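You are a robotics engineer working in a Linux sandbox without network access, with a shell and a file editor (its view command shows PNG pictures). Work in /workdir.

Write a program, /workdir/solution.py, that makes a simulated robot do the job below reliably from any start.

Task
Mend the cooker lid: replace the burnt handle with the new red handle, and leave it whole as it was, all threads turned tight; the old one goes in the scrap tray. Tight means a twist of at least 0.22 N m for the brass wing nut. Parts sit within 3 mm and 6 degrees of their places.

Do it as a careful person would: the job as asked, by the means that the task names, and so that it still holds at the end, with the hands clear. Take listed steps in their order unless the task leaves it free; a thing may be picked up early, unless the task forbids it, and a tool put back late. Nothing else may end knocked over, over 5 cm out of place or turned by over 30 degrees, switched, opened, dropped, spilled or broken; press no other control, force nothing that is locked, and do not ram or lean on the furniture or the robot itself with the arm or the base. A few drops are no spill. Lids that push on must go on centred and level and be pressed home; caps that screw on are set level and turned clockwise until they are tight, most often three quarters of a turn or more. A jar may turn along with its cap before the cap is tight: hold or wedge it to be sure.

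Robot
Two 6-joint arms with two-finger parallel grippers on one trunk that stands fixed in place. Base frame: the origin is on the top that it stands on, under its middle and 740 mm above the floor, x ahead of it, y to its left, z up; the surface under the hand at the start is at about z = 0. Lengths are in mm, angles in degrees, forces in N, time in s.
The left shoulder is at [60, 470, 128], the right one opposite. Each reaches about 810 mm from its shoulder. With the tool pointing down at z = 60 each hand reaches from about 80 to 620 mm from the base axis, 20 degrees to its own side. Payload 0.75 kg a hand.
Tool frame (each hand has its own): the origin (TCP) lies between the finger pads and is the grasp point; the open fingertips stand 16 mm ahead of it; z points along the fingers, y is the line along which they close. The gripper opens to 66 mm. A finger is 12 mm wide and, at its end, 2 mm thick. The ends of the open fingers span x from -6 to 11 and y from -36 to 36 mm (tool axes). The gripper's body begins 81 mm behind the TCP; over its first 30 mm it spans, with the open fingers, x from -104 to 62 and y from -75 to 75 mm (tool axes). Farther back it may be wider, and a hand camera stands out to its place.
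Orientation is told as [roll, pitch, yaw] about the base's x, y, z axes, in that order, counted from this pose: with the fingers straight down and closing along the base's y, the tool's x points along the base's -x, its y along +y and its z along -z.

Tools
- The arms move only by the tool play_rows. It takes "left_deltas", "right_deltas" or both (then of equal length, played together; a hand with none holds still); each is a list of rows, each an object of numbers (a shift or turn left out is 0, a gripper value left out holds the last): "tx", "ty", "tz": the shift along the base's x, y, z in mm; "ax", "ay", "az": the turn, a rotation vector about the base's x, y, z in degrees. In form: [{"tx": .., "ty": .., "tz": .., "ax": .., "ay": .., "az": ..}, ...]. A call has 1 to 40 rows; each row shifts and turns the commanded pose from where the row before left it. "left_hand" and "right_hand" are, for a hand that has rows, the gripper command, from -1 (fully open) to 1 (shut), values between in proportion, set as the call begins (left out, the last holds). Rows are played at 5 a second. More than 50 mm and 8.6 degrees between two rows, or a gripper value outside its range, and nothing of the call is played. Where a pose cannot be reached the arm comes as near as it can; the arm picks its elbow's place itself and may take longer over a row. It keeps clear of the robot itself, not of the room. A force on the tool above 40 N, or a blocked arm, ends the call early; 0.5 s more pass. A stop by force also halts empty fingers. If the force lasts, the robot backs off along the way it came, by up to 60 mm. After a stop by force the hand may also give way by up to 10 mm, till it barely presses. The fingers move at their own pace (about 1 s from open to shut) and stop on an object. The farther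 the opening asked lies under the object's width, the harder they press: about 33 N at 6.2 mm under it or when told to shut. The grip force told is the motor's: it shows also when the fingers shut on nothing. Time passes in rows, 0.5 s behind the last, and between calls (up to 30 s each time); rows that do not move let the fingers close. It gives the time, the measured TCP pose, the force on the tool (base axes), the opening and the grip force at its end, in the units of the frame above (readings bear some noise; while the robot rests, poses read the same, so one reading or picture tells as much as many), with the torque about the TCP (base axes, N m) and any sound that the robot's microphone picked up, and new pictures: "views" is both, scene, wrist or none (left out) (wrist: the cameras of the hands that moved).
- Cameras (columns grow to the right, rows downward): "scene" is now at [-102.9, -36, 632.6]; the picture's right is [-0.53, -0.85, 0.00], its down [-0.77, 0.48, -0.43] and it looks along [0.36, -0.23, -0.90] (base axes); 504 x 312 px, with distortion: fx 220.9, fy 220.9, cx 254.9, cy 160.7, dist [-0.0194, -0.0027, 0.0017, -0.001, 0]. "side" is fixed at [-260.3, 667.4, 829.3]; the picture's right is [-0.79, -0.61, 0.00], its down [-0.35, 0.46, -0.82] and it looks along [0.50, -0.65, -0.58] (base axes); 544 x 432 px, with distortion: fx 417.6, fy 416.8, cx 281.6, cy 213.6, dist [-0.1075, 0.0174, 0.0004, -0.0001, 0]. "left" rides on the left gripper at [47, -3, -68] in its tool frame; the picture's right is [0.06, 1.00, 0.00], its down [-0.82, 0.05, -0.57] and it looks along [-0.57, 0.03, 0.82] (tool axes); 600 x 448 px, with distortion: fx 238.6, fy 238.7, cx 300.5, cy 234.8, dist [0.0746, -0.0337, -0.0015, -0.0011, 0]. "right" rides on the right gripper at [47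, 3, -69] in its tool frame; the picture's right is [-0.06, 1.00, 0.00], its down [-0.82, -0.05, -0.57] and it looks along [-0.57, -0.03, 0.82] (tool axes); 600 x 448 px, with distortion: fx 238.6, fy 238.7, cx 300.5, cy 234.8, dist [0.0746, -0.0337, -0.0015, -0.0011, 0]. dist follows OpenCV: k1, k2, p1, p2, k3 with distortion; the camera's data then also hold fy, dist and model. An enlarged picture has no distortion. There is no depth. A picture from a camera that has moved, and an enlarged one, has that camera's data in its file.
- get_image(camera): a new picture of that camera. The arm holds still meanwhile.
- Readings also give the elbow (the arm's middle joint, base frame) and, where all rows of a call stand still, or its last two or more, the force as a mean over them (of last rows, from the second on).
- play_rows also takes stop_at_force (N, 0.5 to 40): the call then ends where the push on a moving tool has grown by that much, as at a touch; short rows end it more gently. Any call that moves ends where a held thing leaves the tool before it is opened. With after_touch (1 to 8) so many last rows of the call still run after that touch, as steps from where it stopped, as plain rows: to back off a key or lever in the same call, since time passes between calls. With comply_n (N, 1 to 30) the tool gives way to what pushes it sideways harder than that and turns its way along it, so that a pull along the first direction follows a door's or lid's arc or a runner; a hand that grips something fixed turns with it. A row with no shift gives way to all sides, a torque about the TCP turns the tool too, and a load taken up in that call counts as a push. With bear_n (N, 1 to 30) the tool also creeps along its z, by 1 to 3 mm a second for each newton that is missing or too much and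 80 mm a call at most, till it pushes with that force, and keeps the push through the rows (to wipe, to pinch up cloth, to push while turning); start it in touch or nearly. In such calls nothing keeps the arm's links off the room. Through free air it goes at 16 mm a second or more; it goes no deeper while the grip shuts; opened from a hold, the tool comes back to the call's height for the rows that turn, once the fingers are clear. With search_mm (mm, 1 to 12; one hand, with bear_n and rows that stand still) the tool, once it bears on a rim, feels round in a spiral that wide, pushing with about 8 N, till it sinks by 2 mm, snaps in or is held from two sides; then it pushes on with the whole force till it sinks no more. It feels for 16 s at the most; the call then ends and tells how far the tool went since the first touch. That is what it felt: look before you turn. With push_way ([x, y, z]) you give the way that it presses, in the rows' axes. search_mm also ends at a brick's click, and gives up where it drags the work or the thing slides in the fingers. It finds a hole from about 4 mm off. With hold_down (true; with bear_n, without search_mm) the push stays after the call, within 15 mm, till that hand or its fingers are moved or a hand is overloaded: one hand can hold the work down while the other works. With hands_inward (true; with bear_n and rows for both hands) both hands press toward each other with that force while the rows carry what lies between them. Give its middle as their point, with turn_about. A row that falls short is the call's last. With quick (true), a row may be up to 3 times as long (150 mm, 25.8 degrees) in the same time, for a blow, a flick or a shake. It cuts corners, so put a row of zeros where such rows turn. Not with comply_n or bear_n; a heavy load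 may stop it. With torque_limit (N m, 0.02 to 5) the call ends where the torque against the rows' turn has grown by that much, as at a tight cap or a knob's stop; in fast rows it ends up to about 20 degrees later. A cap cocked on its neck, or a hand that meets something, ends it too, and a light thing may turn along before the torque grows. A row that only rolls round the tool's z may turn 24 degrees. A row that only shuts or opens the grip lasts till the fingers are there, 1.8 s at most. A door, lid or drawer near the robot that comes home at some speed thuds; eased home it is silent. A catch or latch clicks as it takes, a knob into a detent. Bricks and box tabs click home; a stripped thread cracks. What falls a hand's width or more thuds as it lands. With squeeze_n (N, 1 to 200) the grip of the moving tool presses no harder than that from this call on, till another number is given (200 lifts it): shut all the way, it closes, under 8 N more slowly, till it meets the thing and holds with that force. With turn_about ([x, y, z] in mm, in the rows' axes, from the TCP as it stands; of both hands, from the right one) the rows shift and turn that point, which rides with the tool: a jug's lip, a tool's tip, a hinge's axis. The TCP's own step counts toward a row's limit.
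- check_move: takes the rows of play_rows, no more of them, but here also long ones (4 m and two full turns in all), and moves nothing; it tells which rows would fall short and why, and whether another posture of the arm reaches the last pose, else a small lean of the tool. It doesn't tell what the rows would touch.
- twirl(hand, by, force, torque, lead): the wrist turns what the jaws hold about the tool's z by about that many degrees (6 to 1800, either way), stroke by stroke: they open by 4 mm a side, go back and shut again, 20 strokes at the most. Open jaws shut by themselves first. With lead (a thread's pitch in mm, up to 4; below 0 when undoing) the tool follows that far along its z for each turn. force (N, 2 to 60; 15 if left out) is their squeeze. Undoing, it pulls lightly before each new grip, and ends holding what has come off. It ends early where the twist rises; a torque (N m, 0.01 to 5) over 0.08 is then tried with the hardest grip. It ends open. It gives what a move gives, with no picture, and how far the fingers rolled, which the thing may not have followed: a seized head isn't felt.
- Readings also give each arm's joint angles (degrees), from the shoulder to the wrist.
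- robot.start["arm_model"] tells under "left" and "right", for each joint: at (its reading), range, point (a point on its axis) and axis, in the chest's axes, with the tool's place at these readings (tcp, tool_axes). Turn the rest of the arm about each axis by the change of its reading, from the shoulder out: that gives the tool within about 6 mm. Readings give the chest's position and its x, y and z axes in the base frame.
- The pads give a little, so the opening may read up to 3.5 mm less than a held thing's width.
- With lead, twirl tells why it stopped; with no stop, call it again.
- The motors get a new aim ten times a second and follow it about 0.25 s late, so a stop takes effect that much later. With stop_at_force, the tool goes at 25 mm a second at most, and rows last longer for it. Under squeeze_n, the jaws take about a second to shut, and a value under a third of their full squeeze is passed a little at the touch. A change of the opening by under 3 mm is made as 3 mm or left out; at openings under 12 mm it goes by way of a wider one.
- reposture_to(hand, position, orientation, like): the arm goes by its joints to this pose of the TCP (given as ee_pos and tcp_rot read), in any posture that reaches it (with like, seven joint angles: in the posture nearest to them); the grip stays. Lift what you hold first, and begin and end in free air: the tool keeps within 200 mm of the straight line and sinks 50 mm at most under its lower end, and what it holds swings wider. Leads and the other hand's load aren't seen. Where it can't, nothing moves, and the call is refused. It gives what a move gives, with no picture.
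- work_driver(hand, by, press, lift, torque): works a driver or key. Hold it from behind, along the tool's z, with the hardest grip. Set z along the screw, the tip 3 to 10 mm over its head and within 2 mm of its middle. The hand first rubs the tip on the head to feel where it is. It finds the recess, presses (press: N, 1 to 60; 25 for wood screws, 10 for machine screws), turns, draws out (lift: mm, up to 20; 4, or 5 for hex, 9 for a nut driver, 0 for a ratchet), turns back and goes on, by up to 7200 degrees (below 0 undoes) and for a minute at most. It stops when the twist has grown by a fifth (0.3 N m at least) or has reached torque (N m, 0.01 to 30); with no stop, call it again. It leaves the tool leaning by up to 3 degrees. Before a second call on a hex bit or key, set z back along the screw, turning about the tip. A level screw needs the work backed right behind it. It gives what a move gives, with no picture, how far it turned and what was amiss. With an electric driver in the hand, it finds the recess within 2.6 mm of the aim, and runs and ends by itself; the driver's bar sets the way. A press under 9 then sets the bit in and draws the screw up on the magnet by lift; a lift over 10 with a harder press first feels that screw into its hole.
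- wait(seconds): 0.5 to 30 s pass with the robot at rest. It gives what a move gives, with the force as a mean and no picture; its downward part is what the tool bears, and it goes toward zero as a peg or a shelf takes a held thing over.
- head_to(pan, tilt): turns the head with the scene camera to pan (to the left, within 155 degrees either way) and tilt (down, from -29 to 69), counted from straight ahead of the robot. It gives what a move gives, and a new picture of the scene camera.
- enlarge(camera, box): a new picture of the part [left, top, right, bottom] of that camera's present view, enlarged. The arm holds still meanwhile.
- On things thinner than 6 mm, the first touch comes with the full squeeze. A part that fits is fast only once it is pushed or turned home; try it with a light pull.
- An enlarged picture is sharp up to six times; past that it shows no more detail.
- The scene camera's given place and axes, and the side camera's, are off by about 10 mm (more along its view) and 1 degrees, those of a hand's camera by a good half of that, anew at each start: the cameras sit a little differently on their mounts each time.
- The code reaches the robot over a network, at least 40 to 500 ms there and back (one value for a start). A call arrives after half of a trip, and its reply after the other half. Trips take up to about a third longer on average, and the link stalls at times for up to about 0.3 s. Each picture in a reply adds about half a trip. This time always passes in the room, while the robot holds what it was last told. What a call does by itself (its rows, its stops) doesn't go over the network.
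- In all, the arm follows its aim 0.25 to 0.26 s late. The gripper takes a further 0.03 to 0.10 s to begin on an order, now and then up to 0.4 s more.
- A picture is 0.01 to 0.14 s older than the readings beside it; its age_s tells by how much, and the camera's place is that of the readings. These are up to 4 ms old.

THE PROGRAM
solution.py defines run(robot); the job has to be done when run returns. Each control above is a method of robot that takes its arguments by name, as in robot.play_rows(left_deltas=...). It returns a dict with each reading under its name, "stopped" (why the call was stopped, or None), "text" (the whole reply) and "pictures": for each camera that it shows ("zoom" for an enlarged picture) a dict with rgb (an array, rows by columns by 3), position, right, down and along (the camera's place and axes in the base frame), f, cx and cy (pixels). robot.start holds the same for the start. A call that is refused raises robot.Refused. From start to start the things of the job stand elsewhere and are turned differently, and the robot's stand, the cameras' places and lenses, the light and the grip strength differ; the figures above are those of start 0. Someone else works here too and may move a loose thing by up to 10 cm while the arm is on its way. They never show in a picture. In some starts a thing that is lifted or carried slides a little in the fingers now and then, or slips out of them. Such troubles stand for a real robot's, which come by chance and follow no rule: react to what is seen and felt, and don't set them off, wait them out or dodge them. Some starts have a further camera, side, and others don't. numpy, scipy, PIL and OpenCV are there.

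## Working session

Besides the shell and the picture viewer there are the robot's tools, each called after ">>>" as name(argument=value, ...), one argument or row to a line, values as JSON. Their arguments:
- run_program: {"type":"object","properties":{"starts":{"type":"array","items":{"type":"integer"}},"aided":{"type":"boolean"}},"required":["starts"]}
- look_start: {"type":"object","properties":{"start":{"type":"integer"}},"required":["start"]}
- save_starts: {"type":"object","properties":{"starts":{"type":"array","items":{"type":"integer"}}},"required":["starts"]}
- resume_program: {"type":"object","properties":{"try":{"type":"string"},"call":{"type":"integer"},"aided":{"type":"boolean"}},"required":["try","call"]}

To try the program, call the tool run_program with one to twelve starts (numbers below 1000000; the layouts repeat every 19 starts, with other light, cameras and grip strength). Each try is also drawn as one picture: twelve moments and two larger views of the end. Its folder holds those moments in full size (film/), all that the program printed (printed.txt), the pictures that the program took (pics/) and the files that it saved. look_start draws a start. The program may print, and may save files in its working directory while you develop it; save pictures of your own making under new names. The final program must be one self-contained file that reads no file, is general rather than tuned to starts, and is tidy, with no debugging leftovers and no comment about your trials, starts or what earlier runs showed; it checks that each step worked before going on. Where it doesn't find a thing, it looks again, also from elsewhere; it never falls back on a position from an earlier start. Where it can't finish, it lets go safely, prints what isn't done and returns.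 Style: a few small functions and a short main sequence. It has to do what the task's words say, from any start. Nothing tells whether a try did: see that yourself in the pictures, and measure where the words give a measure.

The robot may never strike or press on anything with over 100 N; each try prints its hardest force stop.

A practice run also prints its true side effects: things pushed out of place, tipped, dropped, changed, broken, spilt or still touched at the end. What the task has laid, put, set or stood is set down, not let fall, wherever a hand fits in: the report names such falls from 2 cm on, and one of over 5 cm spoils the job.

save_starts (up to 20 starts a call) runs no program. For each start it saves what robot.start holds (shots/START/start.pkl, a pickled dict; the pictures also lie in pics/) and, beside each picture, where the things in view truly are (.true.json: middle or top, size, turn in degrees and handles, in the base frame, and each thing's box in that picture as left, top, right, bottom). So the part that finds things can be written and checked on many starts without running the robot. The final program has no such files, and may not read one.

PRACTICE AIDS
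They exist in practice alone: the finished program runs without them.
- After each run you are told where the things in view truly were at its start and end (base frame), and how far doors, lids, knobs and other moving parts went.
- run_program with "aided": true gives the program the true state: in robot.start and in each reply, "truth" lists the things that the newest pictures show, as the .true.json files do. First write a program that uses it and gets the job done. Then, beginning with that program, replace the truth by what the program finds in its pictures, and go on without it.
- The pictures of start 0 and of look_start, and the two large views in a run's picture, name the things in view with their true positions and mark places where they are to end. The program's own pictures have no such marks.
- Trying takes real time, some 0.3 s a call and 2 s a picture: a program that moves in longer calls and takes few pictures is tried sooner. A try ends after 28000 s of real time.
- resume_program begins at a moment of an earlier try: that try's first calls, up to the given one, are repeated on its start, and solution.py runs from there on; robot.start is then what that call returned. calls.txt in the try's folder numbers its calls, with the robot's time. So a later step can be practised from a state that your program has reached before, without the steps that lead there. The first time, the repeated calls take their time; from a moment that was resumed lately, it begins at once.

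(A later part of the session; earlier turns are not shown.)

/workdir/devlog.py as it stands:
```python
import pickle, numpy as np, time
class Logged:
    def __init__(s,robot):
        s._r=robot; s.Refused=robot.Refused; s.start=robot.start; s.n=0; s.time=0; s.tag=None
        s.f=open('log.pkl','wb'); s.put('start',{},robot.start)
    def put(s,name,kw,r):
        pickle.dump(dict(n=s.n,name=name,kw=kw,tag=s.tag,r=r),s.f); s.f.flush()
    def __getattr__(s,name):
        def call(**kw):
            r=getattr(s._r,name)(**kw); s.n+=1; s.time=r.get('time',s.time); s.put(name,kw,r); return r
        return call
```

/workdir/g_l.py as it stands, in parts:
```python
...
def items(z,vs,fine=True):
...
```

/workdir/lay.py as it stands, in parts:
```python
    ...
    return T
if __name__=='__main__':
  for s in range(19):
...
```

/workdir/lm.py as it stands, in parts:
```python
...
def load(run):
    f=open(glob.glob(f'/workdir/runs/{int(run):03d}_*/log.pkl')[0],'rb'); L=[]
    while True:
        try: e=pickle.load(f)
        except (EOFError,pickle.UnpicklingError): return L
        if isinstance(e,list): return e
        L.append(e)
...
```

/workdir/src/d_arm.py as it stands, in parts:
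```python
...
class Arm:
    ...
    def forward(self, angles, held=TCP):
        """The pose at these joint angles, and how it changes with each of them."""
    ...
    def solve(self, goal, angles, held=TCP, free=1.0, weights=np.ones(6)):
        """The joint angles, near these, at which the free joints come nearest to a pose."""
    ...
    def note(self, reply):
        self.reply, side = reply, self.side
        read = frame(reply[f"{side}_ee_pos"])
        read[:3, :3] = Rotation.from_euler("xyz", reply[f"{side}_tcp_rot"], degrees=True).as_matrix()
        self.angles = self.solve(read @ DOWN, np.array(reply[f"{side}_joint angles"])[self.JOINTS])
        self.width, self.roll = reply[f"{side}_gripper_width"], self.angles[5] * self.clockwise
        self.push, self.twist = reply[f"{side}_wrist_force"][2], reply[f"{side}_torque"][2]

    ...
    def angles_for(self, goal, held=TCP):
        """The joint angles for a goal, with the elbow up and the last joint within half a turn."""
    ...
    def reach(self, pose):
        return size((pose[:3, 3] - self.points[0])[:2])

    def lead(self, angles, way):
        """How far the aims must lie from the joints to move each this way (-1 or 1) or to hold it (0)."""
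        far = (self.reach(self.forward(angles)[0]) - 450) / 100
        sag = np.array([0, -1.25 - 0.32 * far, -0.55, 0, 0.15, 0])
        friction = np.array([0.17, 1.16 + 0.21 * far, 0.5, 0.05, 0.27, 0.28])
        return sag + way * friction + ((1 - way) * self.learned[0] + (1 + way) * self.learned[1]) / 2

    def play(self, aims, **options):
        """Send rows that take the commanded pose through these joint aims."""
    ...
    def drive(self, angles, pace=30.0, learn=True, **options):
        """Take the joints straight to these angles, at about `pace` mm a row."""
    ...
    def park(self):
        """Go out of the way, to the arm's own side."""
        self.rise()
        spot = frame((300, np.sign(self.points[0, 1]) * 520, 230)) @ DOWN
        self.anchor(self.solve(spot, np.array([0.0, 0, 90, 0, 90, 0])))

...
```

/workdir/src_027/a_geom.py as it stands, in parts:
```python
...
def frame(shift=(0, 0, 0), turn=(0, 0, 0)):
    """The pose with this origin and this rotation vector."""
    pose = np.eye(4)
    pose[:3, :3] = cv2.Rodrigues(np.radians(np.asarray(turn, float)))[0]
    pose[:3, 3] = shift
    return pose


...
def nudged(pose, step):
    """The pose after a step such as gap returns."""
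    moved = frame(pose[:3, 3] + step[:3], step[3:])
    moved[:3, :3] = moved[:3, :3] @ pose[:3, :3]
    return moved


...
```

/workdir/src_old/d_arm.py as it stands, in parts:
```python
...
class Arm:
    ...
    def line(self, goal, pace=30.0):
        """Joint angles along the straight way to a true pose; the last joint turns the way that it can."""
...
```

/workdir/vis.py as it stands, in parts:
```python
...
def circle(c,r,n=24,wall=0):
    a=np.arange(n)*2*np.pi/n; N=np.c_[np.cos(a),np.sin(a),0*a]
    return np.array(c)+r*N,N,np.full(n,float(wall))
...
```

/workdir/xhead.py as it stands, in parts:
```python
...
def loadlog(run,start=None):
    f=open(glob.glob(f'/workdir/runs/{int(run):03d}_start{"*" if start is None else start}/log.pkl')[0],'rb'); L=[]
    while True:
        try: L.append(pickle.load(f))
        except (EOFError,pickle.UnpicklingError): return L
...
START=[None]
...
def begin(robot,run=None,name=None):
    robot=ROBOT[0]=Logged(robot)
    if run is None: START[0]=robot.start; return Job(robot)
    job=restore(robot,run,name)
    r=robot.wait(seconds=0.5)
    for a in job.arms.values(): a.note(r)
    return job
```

```bash
cd /workdir; grep -E "stroke|pulled|tight|on stud|slid|set down|truth|stopped|holes|seated" runs/028_start17/dbg.txt | cut -c1-170; grep -E "outer|truth" runs/028_start16/dbg.txt | tail -22 | cut -c1-200
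```

```text
#47 stroke 29.41 -49.49 height 66.22 twist -0.06 width 12.1
#58 stroke 155.42 -49.76 height 66.72 twist -0.05 width 12.8
#66 stroke 130.7 -49.6 height 67.22 twist -0.09 width 12.8
#75 stroke 130.41 -49.65 height 67.72 twist -0.03 width 12.8
#82 stroke 130.15 -49.66 height 68.22 twist -0.03 width 12.8
#90 stroke 131.52 -49.85 height 68.72 twist -0.03 width 12.8
#99 stroke 131.2 -49.55 height 69.22 twist -0.04 width 12.8
#106 stroke 130.6 -49.55 height 69.72 twist -0.05 width 12.8
#113 stroke 131.18 -49.86 height 70.22 twist -0.05 width 12.8
#121 stroke 131.06 -49.4 height 70.72 twist -0.07 width 12.8
#130 stroke 130.87 -49.22 height 71.22 twist -0.05 width 12.8
#137 stroke 131.04 -49.64 height 71.72 twist -0.06 width 12.8
#149 stroke 131.07 -159.24 height 72.52 twist -0.04 width 12.8
#150 pulled 5.23 -1.0
#175 set down inner wing nut [225.44 220.13  15.46] 33.58 0.38
#177 truth [([229.0, -234.0, 8.0], 54.0, 0), ([223.0, 235.0, 24.0], 33.0, 0), ([300.0, 15.0, 76.0], -90.0, 0), ([300.0, -2.0, 58.0], -90.0, 0)]
#203 stroke 25.6 -49.64 height 66.21 twist -0.06 width 12.1
#211 stroke 153.39 -49.72 height 66.71 twist -0.05 width 12.8
#222 stroke 132.85 -49.43 height 67.21 twist -0.04 width 12.8
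#234 stroke 131.51 -49.79 height 67.71 twist -0.05 width 12.8
#241 stroke 130.07 -49.46 height 68.21 twist -0.04 width 12.8
#251 stroke 130.98 -50.04 height 68.71 twist -0.03 width 12.8
#258 stroke 129.95 -49.78 height 69.21 twist -0.07 width 12.8
#266 stroke 131.48 -49.79 height 69.71 twist -0.07 width 12.8
#274 stroke 131.68 -50.0 height 70.21 twist -0.05 width 12.8
#284 stroke 133.4 -50.09 height 70.71 twist -0.06 width 12.8
#295 stroke 129.84 -50.26 height 71.21 twist -0.01 width 12.8
#302 stroke 129.54 -50.04 height 71.71 twist -0.03 width 12.8
#309 stroke 130.87 -160.0 height 72.51 twist -0.02 width 12.8
#310 pulled 5.11 -2.2
#334 set down outer wing nut [381.03 221.22  15.7 ] -33.6 0.46
#336 truth [([229.0, -234.0, 8.0], 54.0, 0), ([223.0, 235.0, 24.0], 33.0, 0), ([379.0, 233.0, 24.0], -34.0, 0), ([300.0, -2.0, 58.0], -90.0, 0)]
#388 set down burnt handle [ 470.48 -174.27    3.56] -102.56 0.86
#390 truth [([229.0, -234.0, 8.0], 54.0, 0), ([223.0, 235.0, 24.0], 33.0, 0), ([379.0, 233.0, 24.0], -34.0, 0), ([451.0, -236.0, 12.0], -103.0, 0)]
#436 holes [-1.14  0.71 21.21 58.86  0.79 21.64]
#443 seated [ 0.51  0.74 -0.41  0.23 -0.1   0.29]
#445 truth [([301.0, -1.0, 58.0], -90.0, 0), ([223.0, 235.0, 24.0], 33.0, 0), ([379.0, 233.0, 24.0], -34.0, 0), ([451.0, -236.0, 12.0], -103.0, 0)]
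#471 slid [-0.28 -0.01 -0.62  0.4  -0.07  0.2 ]
#483 on stud [ 0.34 -0.04  0.11  0.53  0.51  0.03] 3.1
#485 stroke -159.59 159.17 height 71.31 twist 0.05 width 12.8
#486 pulled 0.1 -12.6
#494 stroke -22.13 49.72 height 71.12 twist 0.03 width 12.8
#501 stroke -129.61 49.6 height 70.62 twist 0.06 width 12.8
#512 stroke -131.78 50.0 height 70.11 twist 0.0 width 12.8
#521 stroke -130.7 50.01 height 69.62 twist 0.02 width 12.8
#532 stroke -130.45 49.46 height 69.12 twist 0.04 width 12.8
#540 stroke -131.88 49.68 height 68.62 twist 0.08 width 12.8
#550 stroke -130.38 49.65 height 68.12 twist 0.05 width 12.8
#558 stroke -131.31 50.09 height 67.62 twist 0.03 width 12.8
#566 stroke -130.23 49.64 height 67.12 twist 0.06 width 12.8
#581 stroke -132.52 49.81 height 66.61 twist 0.04 width 12.8
#592 stopped stopped in row 24 (left hand): the torque grew by the amount asked; the commanded pose is now the measured one
#592 stroke -130.27 39.97 height 66.15 twist -0.16 width 12.1
#593 stroke 39.97 41.91 height 66.14 twist 0.21 width 12.1
#594 stroke 41.91 45.4 height 66.13 twist 0.33 width 12.1
#595 stroke 45.4 49.1 height 66.12 twist 0.41 width 12.1
#596 stroke 49.1 52.89 height 66.11 twist 0.45 width 12.1
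#597 stroke 52.89 56.78 height 66.1 twist 0.51 width 12.1
#601 tight 66.1 66.56 -91.5
#604 truth [([301.0, -1.0, 58.0], -90.0, 0), ([300.0, 75.0, 76.0], -92.0, 0), ([379.0, 233.0, 24.0], -34.0, 0), ([451.0, -236.0, 12.0], -103.0, 0)]
#627 slid [ 0.18  0.3  -0.12 -0.41  0.44 11.69]
#646 on stud [ 0.42 -1.22  0.69  0.54  0.25 -0.02] 6.1
#648 stroke -159.66 159.35 height 71.31 twist 0.03 width 11.9
#649 pulled 0.1 -9.9
#657 stroke 0.51 49.3 height 71.15 twist 0.03 width 12.8
#668 stroke -130.26 49.38 height 70.65 twist 0.05 width 11.9
#678 stroke -152.72 49.43 height 70.15 twist 0.07 width 12.8
#687 stroke -130.6 49.23 height 69.65 twist 0.06 width 12.8
#697 stroke -131.7 49.47 height 69.15 twist 0.04 width 12.8
#705 stroke -131.71 49.37 height 68.65 twist 0.06 width 12.1
#715 stroke -151.95 49.45 height 68.15 twist 0.04 width 12.1
#725 stroke -153.16 49.44 height 67.65 twist 0.03 width 12.8
#733 stroke -131.76 49.5 height 67.15 twist 0.03 width 12.8
#742 stroke -130.83 49.11 height 66.65 twist 0.01 width 12.8
#752 stroke -132.83 49.46 height 66.15 twist 0.04 width 12.8
#761 stopped stopped in row 7 (left hand): the torque grew by the amount asked; the commanded pose is now the measured one
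#761 stroke -132.17 -87.14 height 66.03 twist -0.08 width 12.1
#762 stroke -87.14 -85.0 height 66.03 twist 0.26 width 12.2
#763 stroke -85.0 -80.94 height 66.01 twist 0.3 width 12.2
#764 stroke -80.94 -77.36 height 66.0 twist 0.33 width 12.4
#765 stroke -77.36 -73.13 height 65.99 twist 0.37 width 12.6
#766 stroke -73.13 -69.6 height 65.98 twist 0.46 width 12.8
#770 tight 65.98 66.32 38.26
#773 truth [([301.0, -1.0, 58.0], -90.0, 0), ([300.0, 75.0, 76.0], -92.0, 0), ([300.0, 15.0, 76.0], 38.0, 0), ([451.0, -236.0, 12.0], -103.0, 0)]
#365 in hand outer wing nut 0 12.8 [ 0.15  0.01 -0.47  0.91  0.55 -0.03] [[58, 59], [37, 59]]
#380 sight outer wing nut 0 hand moved [0.17 0.7  0.19] thing [-0.07  0.4   0.16 -0.09 -0.65 -0.24] [[117, 154], [16, 16], [0, 0], [0, 0], [0, 0], [0, 0], [0, 0]]
#380 set down outer wing nut [271.85 -52.95  15.38] 145.22 0.22
#382 truth [([143.0, -164.0, 8.0], 110.0, 0), ([272.0, 185.0, 24.0], 34.0, 0), ([273.0, -45.0, 24.0], -34.0, 0), ([350.0, -52.0, 58.0], -90.0, 0)]
#422 truth [([143.0, -164.0, 8.0], 110.0, 0), ([272.0, 185.0, 24.0], 34.0, 0), ([273.0, -45.0, 24.0], -34.0, 0), ([293.0, -286.0, 12.0], -84.0, 0)]
#479 truth [([350.0, -51.0, 58.0], -90.0, 0), ([272.0, 185.0, 24.0], 34.0, 0), ([273.0, -45.0, 24.0], -34.0, 0), ([293.0, -286.0, 12.0], -84.0, 0)]
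#635 truth [([350.0, -51.0, 58.0], -90.0, 0), ([350.0, 25.0, 76.0], -87.0, 0), ([273.0, -45.0, 24.0], -34.0, 0), ([293.0, -286.0, 12.0], -84.0, 0)]
#643 sight outer wing nut 0 hand moved [-0.33 -0.2  -0.84] thing [-0.79  0.35  0.    0.   -0.   -0.22] [[116, 157], [20, 20], [0, 0], [0, 0], [0, 0], [0, 0], [0, 0]]
#647 sight outer wing nut 0 hand moved [-0.12  0.05  0.23] thing [-0.2  -0.12 -0.   -0.    0.    0.12] [[111, 154], [15, 16], [0, 0], [0, 0], [0, 0], [0, 0], [0, 0]]
#652 gripped outer wing nut 14.1 width 12.8 [ 0.44  0.8   0.74  0.05  0.09 -0.  ]
#656 in hand outer wing nut 0 12.8 [ 0.   -0.72 -0.25  0.73 -0.12  0.86] [[44, 60], [44, 60]]
#662 in hand outer wing nut 0 12.8 [-0.1  -0.2   0.26 -0.25  0.3  -0.85] [[58, 59], [38, 59]]
#679 sight outer wing nut 0 hand moved [-0.13  0.43  0.53] thing [0. 0. 0. 0. 0. 0.] [[0, 158], [60, 69], [0, 0], [0, 0], [11, 14], [14, 14], [14, 14]]
#679 sight outer wing nut 22 hand moved [-0.13  0.43  0.53] thing [0. 0. 0. 0. 0. 0.] [[0, 158], [60, 69], [0, 0], [0, 0], [11, 14], [14, 14], [14, 14]]
#679 sight outer wing nut -22 hand moved [-0.13  0.43  0.53] thing [0. 0. 0. 0. 0. 0.] [[0, 152], [60, 69], [0, 0], [0, 0], [11, 14], [14, 14], [14, 14]]
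#679 sight outer wing nut 45 hand moved [-0.13  0.43  0.53] thing [0. 0. 0. 0. 0. 0.] [[0, 158], [60, 69], [0, 0], [0, 0], [11, 14], [14, 14], [14, 14]]
#679 sight outer wing nut -45 hand moved [-0.13  0.43  0.53] thing [0. 0. 0. 0. 0. 0.] [[0, 160], [60, 69], [0, 0], [0, 0], [11, 14], [14, 14], [14, 14]]
#679 sight outer wing nut 68 hand moved [-0.13  0.43  0.53] thing [0. 0. 0. 0. 0. 0.] [[0, 158], [60, 69], [0, 0], [0, 0], [11, 14], [14, 14], [14, 14]]
#679 sight outer wing nut -68 hand moved [-0.13  0.43  0.53] thing [0. 0. 0. 0. 0. 0.] [[0, 156], [60, 69], [0, 0], [0, 0], [11, 14], [14, 14], [14, 14]]
#679 sight outer wing nut 90 hand moved [-0.13  0.43  0.53] thing [0. 0. 0. 0. 0. 0.] [[0, 158], [60, 69], [0, 0], [0, 0], [11, 14], [14, 14], [14, 14]]
#679 TROUBLE the outer wing nut is not where it should be
#680 truth [([350.0, -51.0, 58.0], -90.0, 0), ([350.0, 25.0, 76.0], -87.0, 0), ([446.0, -132.0, 6.0], -135.0, 113), ([293.0, -286.0, 12.0], -84.0, 0)]
```

```bash
cd /workdir; cat t9.py; cat > t10.py <<'EOF'
import sys
exec(open('/workdir/xhead.py').read())
# t10.py RUN START side first last
L=loadlog(sys.argv[1],sys.argv[2]); side=sys.argv[3]; a,b=int(sys.argv[4]),int(sys.argv[5])
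class R: start=L[0]['r']
arm=Arm(R,side); prev=None
for e in L:
    if not a<=e['n']<=b or f'{side}_ee_pos' not in e['r']: continue
    arm.note(e['r']); r=e['r']; rows=e['kw'].get(side+'_deltas')
    tot=np.sum([[x.get(k,0) for k in('tx','ty','tz','ax','ay','az')] for x in rows],0) if rows else np.zeros(6)
    J=arm.forward(arm.angles)[1]
    print(e['n'],e['name'][:5],len(rows or []),'cmd',tot[:3],np.linalg.solve(J,tot),'\n      got',np.array(r[side+'_ee_pos'])-(prev[1] if prev else 0),arm.angles-(prev[0] if prev else 0),'F',r[side+'_wrist_force'],r[side+'_gripper_width'])
    prev=arm.angles.copy(),np.array(r[side+'_ee_pos'])
EOF
python3 t10.py 28 16 right 663 675
```

```text
import sys
exec(open('/workdir/xhead.py').read())
# t9.py RUN START side a b
run,st,side,a,b=sys.argv[1:6]
L=loadlog(run,st); S=pickle.load(open(sorted(glob.glob(f'/workdir/runs/*_start{st}/state_A.pkl'))[-1],'rb'))['start']
class R: start=S
arm=Arm(R,side); cmd=None
if len(sys.argv)>6: cmd=arm.forward(pickle.load(open(sys.argv[6],'rb'))['arms'][side]['aim'])[0]
for e in L:
    r=e['r']; rows=e['kw'].get(side+'_deltas',[])
    if e['name']=='reposture_to' and e['kw']['hand']==side:
        cmd=frame(e['kw']['position']); cmd[:3,:3]=Rotation.from_euler('xyz',e['kw']['orientation'],degrees=True).as_matrix(); cmd=cmd@DOWN
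    for w in rows:
        if cmd is not None: cmd=nudged(cmd,np.array([w[k] for k in('tx','ty','tz','ax','ay','az')]))
    if 'left_ee_pos' in r and cmd is not None:
        old=arm.angles.copy(); arm.note(r); aim=arm.solve(cmd,arm.angles)
        if int(a)<=e['n']<=int(b): print(e['n'],len(rows),'moved',(arm.angles-old)[:5],'lead',(aim-arm.angles)[:5],r[side+'_ee_pos'],r[side+'_wrist_force'])
print(arm.angles,arm.lead(arm.angles,-1),arm.lead(arm.angles,1))
663 wait 0 cmd [0. 0. 0.] [-0. -0. -0.  0. -0. -0.] 
      got [348.2 -31.8 114.9] [  55.5    33.76   62.      3.11   81.54 -161.18] F [0.2, -0.6, 1.1] 12.8
666 play_ 3 cmd [ -5.04   4.25 -15.08] [ 0.49  0.6   1.9   0.65 -2.6   1.3 ] 
      got [ -3.    3.2 -13.6] [ 0.14  0.29  2.17  0.92 -2.87  1.03] F [-0.5, 0.2, 1.1] 12.8
667 play_ 1 cmd [ 0.65 -1.13  1.12] [-0.22  0.23 -0.62  0.24  0.9  -0.28] 
      got [-0.4 -0.4 -0.9] [-0.01  0.05  0.09  0.07  0.05  0.08] F [-2.2, -2.8, -0.7] 12.8
668 play_ 1 cmd [ 1.71  2.72 -2.96] [-0.01  0.31  0.07  0.09 -1.05 -0.2 ] 
      got [-0.5  1.1 -3.4] [ 0.    0.43 -0.09  0.3  -0.13 -0.06] F [-1.5, -2.5, 0.4] 12.8
669 play_ 1 cmd [-1.18 -2.74  8.32] [ 0.   -0.92 -0.02 -0.19  1.   -0.04] 
      got [-0.6 -1.3  0.2] [-0.04 -0.06  0.05  0.03  0.35 -0.42] F [-2.4, -1.2, -0.7] 12.8
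670 play_ 1 cmd [2.31 2.3  0.49] [-0.04 -0.06  0.05 -0.05 -0.96  0.34] 
      got [0.7 0.5 0.5] [-0.    0.01 -0.11 -0.08 -0.1   0.2 ] F [-1.8, -2.7, -2.1] 12.8
671 play_ 1 cmd [  0.3    0.22 -12.91] [-0.    1.52 -0.2  -0.03 -0.1   0.06] 
      got [ 2.1  2.5 -1.8] [-0.02  0.3  -0.15 -0.03 -0.8   0.22] F [-0.6, -0.7, 4.3] 12.8
672 play_ 40 cmd [-0.04 -0.04 -0.  ] [ -0.67   0.96  -1.64   1.76   2.02 303.89] 
      got [ 2.7 -1.5  0. ] [ -0.15   0.03  -0.07  -0.49  -0.02 304.65] F [3.0, 1.0, 10.0] 12.8
673 play_ 2 cmd [0.01 0.02 0.  ] [-0.03  0.06 -0.1   0.09  0.12 15.19] 
      got [ 0.  -0.1 -0.1] [ 0.01 -0.01  0.04 -0.03 -0.02 15.17] F [1.3, -1.3, 5.3] 12.8
674 play_ 1 cmd [ 2.49 -1.41 26.02] [-0.17 -2.92  0.13 -0.39  0.23 -0.28] 
      got [-0.1 -1.1  1.1] [ 0.02 -0.07 -0.1  -0.22  0.41  0.29] F [1.1, 0.0, -1.7] 12.8
675 play_ 2 cmd [  0.84   0.22 -13.35] [ 0.02  1.63 -0.31 -0.21 -0.06  0.29] 
      got [0.5 0.6 0.8] [-0.01 -0.1   0.03  0.01 -0.25 -0.02] F [-2.8, -1.8, -1.6] 45.7
```

```bash
cd /workdir; python3 t10.py 28 7 left 349 353;  python3 t10.py 28 7 right 349 350; python3 t10.py 28 0 right 160 164
```

```text
349 play_ 1 cmd [-2.14 -2.43 -6.09] [ 0.1   1.05 -0.48  0.74  0.33 -0.59] 
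      got [351.  114.4  90.9] [  51.7    22.99   84.58   -2.42   72.05 -133.09] F [-1.3, 2.5, -0.8] 45.8
350 play_ 5 cmd [0.85 0.11 0.06] [-0.09 -0.04  0.05 -0.01 -0.19  0.12] 
      got [ 0.5 -0.4  0. ] [-0.11 -0.03  0.04  0.22 -0.24 -0.38] F [0.7, -0.1, 3.2] 12.8
351 play_ 39 cmd [0.08 0.09 0.01] [ -3.16  -2.95   4.55   7.36  -6.24 288.15] 
      got [-0.3 -2.   5.4] [  0.15   0.25  -1.49   0.15   1.7  292.82] F [-0.6, 2.6, -0.5] 12.8
352 play_ 1 cmd [-0.51 -1.66 20.2 ] [ 0.05 -1.72 -1.27  0.32  1.75 -0.97] 
      got [-0.5  1.5  2.9] [-0.05 -0.02 -0.54 -0.02  1.2   0.01] F [-0.1, -0.6, -3.1] 12.8
353 play_ 2 cmd [ -0.05   0.93 -11.86] [-0.05  1.89 -0.64 -0.04  0.88  0.03] 
      got [0.5 0.6 4. ] [-0.2  -0.11 -0.62  0.26  0.92 -0.49] F [-3.3, 4.2, -1.8] 45.8
349 play_ 0 cmd [0. 0. 0.] [ 0. -0. -0.  0.  0. -0.] 
      got [ 299.8 -519.8  226.9] [-11.69 -21.19 111.71  -0.04  90.15 -11.83] F [-0.8, -0.7, 0.6] 66.0
350 play_ 0 cmd [0. 0. 0.] [ 0. -0. -0.  0.  0. -0.] 
      got [0. 0. 0.] [0. 0. 0. 0. 0. 0.] F [-0.2, 0.7, 0.1] 66.0
161 wait 0 cmd [0. 0. 0.] [-0. -0. -0. -0. -0. -0.] 
      got [ 170.5 -140.3   54.1] [ 73.33   6.41 117.2   -3.99  55.   -72.11] F [-0.3, 0.7, 0.5] 12.7
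163 play_ 4 cmd [ -1.47  -0.01 -26.64] [ 0.11  3.42  1.47  0.05 -4.4  -1.27] 
      got [ -1.3   0.2 -25.4] [-0.02  3.18  1.47  0.3  -4.1  -1.24] F [0.5, -2.2, 10.5] 12.7
164 play_ 1 cmd [ 2.23  3.78 -0.88] [ 0.    0.63 -0.69 -0.41 -0.19  0.  ] 
      got [ 0.1  0.2 -0.1] [ 0.12  0.01  0.01 -0.28 -0.08 -0.11] F [-3.7, -6.0, 13.2] 12.7
```

```bash
cd /workdir; cat > t11.py <<'EOF'
import sys
exec(open('/workdir/xhead.py').read())
import matplotlib; matplotlib.use('Agg'); import matplotlib.pyplot as plt
def data(run,st):
    L=loadlog(run,st); out={}
    class R: start=L[0]['r']
    for side in('right','left'):
        arm=Arm(R,side); cmd=None; D=[]
        for e in L:
            r=e['r']; rows=e['kw'].get(side+'_deltas',[])
            if e['name']=='reposture_to' and e['kw']['hand']==side:
                cmd=frame(e['kw']['position']); cmd[:3,:3]=Rotation.from_euler('xyz',e['kw']['orientation'],degrees=True).as_matrix(); cmd=cmd@DOWN
            for w in rows:
                if cmd is not None: cmd=nudged(cmd,np.array([w[k] for k in('tx','ty','tz','ax','ay','az')]))
            if rows and r.get('stopped'): cmd=None
            if 'left_ee_pos' in r:
                old=arm.angles.copy(); arm.note(r)
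                if cmd is not None and rows:
                    aim=arm.solve(cmd,arm.angles)
                    D.append(np.r_[e['n'],arm.width,len(rows),arm.reach(arm.forward(arm.angles)[0]),arm.angles-old,aim-arm.angles,aim-arm.angles-arm.lead(arm.angles,0),r[side+'_wrist_force'],arm.angles])
        out[side]=np.array(D)
    return out
if __name__=='__main__':
    S=[(st,side,D) for st in sys.argv[2:] for side,D in data(sys.argv[1],st).items() if len(D)>30]
    pickle.dump(S,open('fr.pkl','wb'))
    fig,ax=plt.subplots(len(S),5,figsize=(17,2.3*len(S)))
    for i,(st,side,D) in enumerate(S):
        for j in range(5):
            free=D[:,1]>20
            ax[i,j].scatter(np.clip(D[free,4+j],-1.5,1.5),D[free,16+j],c=D[free,3],s=8,vmin=300,vmax=600,cmap='jet'); ax[i,j].grid(); ax[i,j].set_title(f'{st} {side} j{j}',fontsize=8); ax[i,j].set_ylim(-(2 if j==1 else 1),2 if j==1 else 1)
    plt.tight_layout(); plt.savefig('pics/fr.png',dpi=85)
EOF
python3 -c "import matplotlib" && python3 t11.py 28 0 7 16 17
```

```text
Traceback (most recent call last):
  File "<string>", line 1, in <module>
    import matplotlib
ModuleNotFoundError: No module named 'matplotlib'
```

```bash
cd /workdir; cat > plot.py <<'EOF'
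import numpy as np, cv2
def scatter(x,y,c,xl,yl,title,w=330,h=210,grid=(0.5,0.25)):
    im=np.full((h,w,3),255,np.uint8)
    X=lambda v:int((v-xl[0])/(xl[1]-xl[0])*(w-1)); Y=lambda v:int((yl[1]-v)/(yl[1]-yl[0])*(h-1))
    for g in np.arange(np.ceil(xl[0]/grid[0])*grid[0],xl[1],grid[0]): cv2.line(im,(X(g),0),(X(g),h),(120,)*3 if abs(g)<1e-6 else (225,)*3,1)
    for g in np.arange(np.ceil(yl[0]/grid[1])*grid[1],yl[1],grid[1]): cv2.line(im,(0,Y(g)),(w,Y(g)),(120,)*3 if abs(g)<1e-6 else (225,)*3,1)
    col=cv2.applyColorMap(np.uint8(np.clip(c,0,1)*255)[:,None],cv2.COLORMAP_JET)[:,0]
    for a,b,k in zip(x,y,col): cv2.circle(im,(X(np.clip(a,*xl)),Y(np.clip(b,*yl))),2,tuple(int(v) for v in k),-1)
    cv2.putText(im,title,(4,13),0,0.45,(0,0,0),1); cv2.rectangle(im,(0,0),(w-1,h-1),(0,0,0),1)
    return im
EOF
python3 - <<'EOF'
s=open('/workdir/t11.py').read()
s=s.replace("import matplotlib; matplotlib.use('Agg'); import matplotlib.pyplot as plt","from plot import scatter")
s=s[:s.index("    fig,ax")]+'''    rows=[]
    for st,side,D in S:
        D=D[D[:,1]>20]
        rows.append(np.hstack([scatter(np.clip(D[:,4+j],-1.5,1.5),D[:,16+j],(D[:,3]-300)/300,(-1.55,1.55),(-2,2) if j==1 else (-1,1),f'{st} {side} j{j}') for j in range(5)]))
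    cv2.imwrite('pics/fr.png',np.vstack(rows))
'''
open('/workdir/t11.py','w').write(s)
EOF
python3 t11.py 28 0 7 16 17
```

```text
(no output)
```

View /workdir/pics/fr.png

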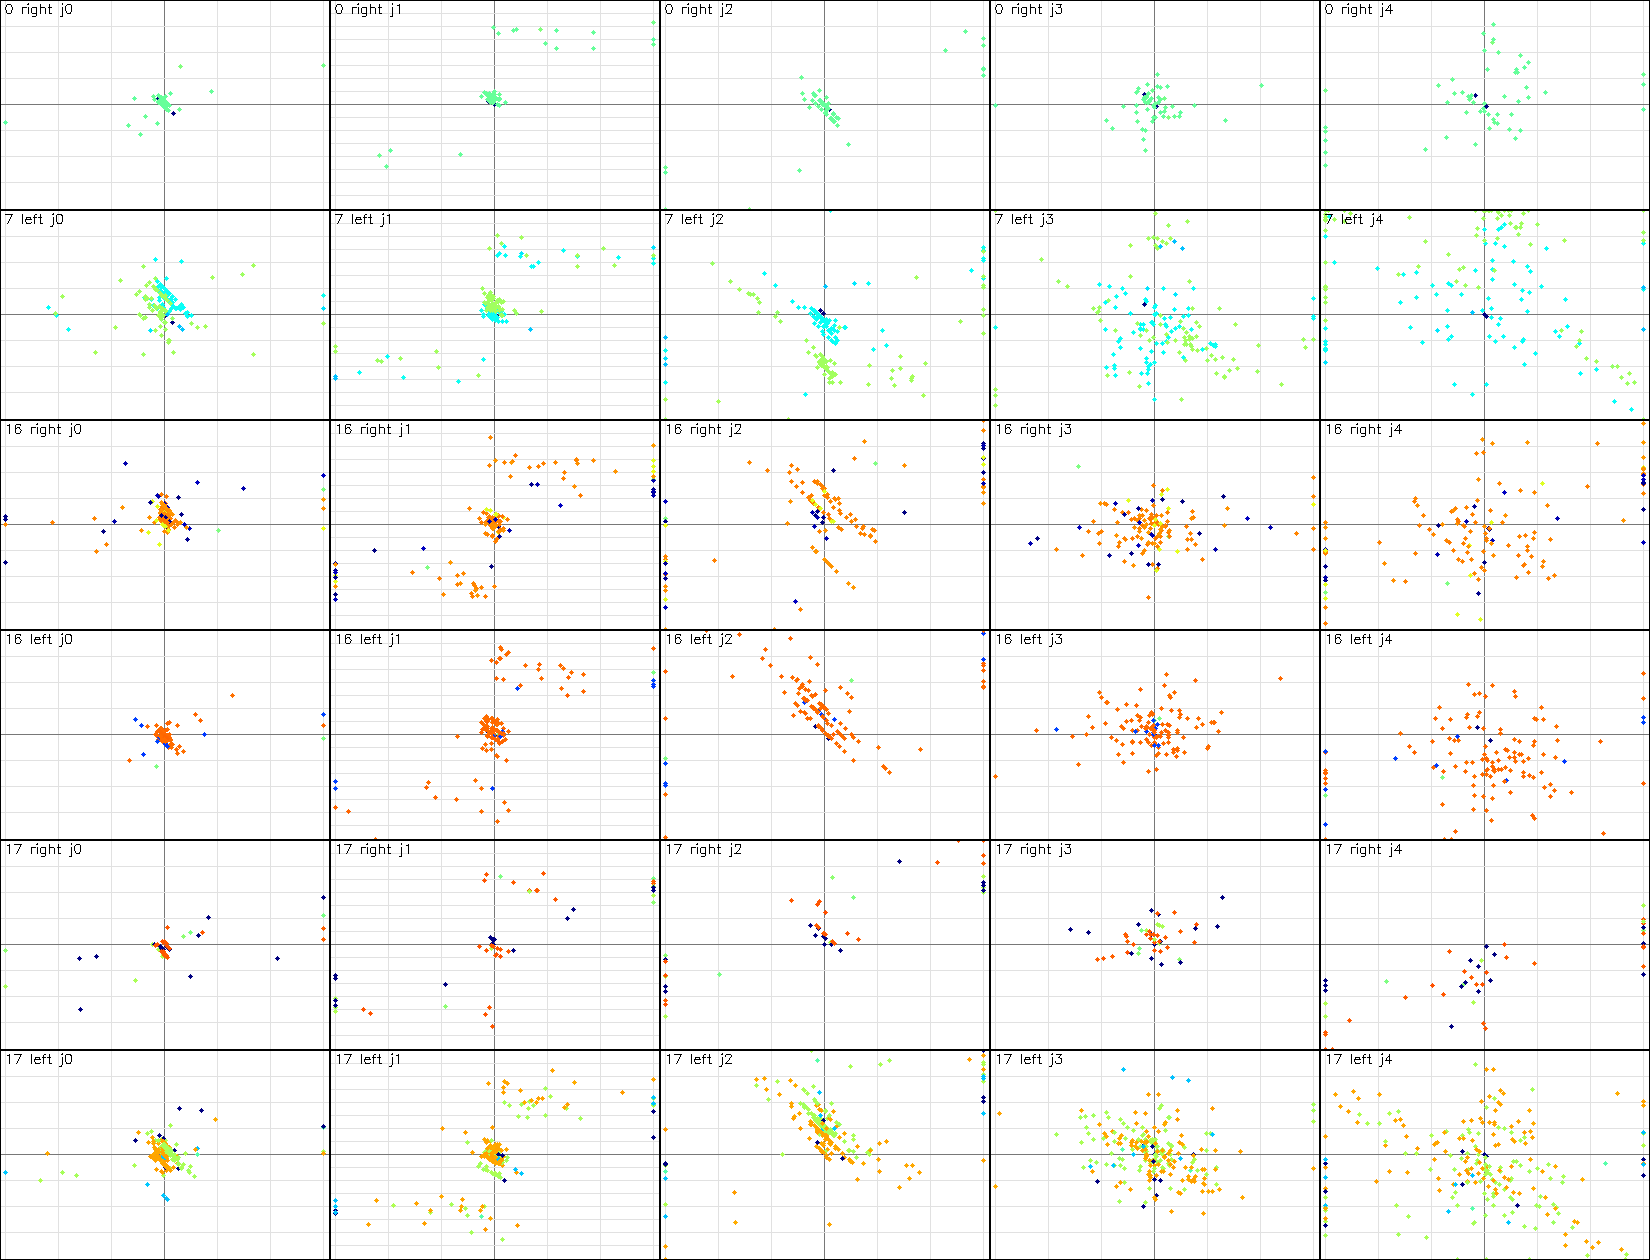

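```bash
cd /workdir; cat > solution.py <<'EOF'
exec(open('/workdir/xhead.py').read())
def run(robot):
    job=begin(robot); robot=job.robot
    out=[]
    for side,arm in job.arms.items():
        s=np.sign(arm.points[0,1]); arm.park()
        for reach,roll in((350,130),(540,-160),(450,-20)):
            goal=frame((60+reach*0.94,s*(470+reach*0.34),200))@DOWN
            a=arm.angles_for(goal); a[5]=roll*arm.clockwise
            arm.drive(a,learn=False); base=a+arm.lead(a,0); arm.play([base])
            st=np.array([0.07,0.3,0.16,0.07,0.11,0])
            D=[]
            for k in list(range(1,9))+list(range(7,-9,-1))+list(range(-7,9)):
                arm.play([base+k*st]); D.append(np.r_[k*st,arm.angles-a,arm.reply[side+'_wrist_force']])
            out.append((side,reach,roll,np.array(D)))
        arm.park()
    pickle.dump(out,open('hyst.pkl','wb'))
EOF
```

```text
(no output)
```

>>> run_program(
  starts=[7,16],
  aided=true,
)

```text
start 7: the program ran to its end; ended at 363 s after 260 calls; force stops 0; side effects: none; picture: runs/029_start7/film.png
truly, at the start (base frame, mm): red handle middle [148.0, -13.0, 8.0], turned 55.0 degrees; brass wing nut middle [350.0, 175.0, 76.0], turned -90.0 degrees; brass wing nut middle [350.0, 115.0, 76.0], turned -90.0 degrees; burnt handle middle [350.0, 98.0, 58.0], turned -90.0 degrees; scrap top [479.0, -93.0, 4.0], turned -99.0 degrees; scrap tray middle [479.0, -93.0, 15.0], turned -99.0 degrees; leaflet middle [621.0, 276.0, 133.0], turned -100.0 degrees
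truly, at the end (base frame, mm): red handle middle [148.0, -13.0, 8.0], turned 55.0 degrees; brass wing nut middle [350.0, 175.0, 76.0], turned -90.0 degrees; brass wing nut middle [350.0, 115.0, 76.0], turned -90.0 degrees; burnt handle middle [350.0, 98.0, 58.0], turned -90.0 degrees; scrap top [479.0, -93.0, 4.0], turned -99.0 degrees; leaflet middle [621.0, 276.0, 133.0], turned -100.0 degrees

start 16: the program ran to its end; ended at 265 s after 260 calls; force stops 0; side effects: none; picture: runs/029_start16/film.png
truly, at the start (base frame, mm): red handle middle [143.0, -164.0, 8.0], turned 110.0 degrees; brass wing nut middle [350.0, 25.0, 76.0], turned -90.0 degrees; brass wing nut middle [350.0, -35.0, 76.0], turned -90.0 degrees; burnt handle middle [350.0, -52.0, 58.0], turned -90.0 degrees; scrap top [293.0, -283.0, 4.0], turned -84.0 degrees; scrap tray middle [293.0, -283.0, 15.0], turned -84.0 degrees; leaflet middle [624.0, 30.0, 133.0], turned -96.0 degrees
truly, at the end (base frame, mm): red handle middle [143.0, -164.0, 8.0], turned 110.0 degrees; brass wing nut middle [350.0, 25.0, 76.0], turned -90.0 degrees; brass wing nut middle [350.0, -35.0, 76.0], turned -90.0 degrees; burnt handle middle [350.0, -52.0, 58.0], turned -90.0 degrees; scrap top [293.0, -283.0, 4.0], turned -84.0 degrees; scrap tray middle [293.0, -283.0, 15.0], turned -84.0 degrees
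```

```bash
cd /workdir; cat > t12.py <<'EOF'
import pickle,numpy as np,cv2,sys
from plot import scatter
rows=[]
for st in sys.argv[2:]:
    for side,reach,roll,D in pickle.load(open(f'runs/{sys.argv[1]}_start{st}/hyst.pkl','rb')):
        r=[]
        for j,l in enumerate((0.6,2.5,1.35,0.6,0.95)):
            r.append(scatter(D[:,j],D[:,6+j],np.linspace(0,1,len(D)),(-l,l),(-l*.8,l*.8),f'{st} {side} {reach} {roll} j{j}',w=300,h=140,grid=(0.25,0.25) if j!=1 else (0.5,0.5)))
        rows.append(np.hstack(r))
cv2.imwrite('pics/fr.png',np.vstack(rows))
EOF
python3 t12.py 029 7 16
```

```text
(no output)
```

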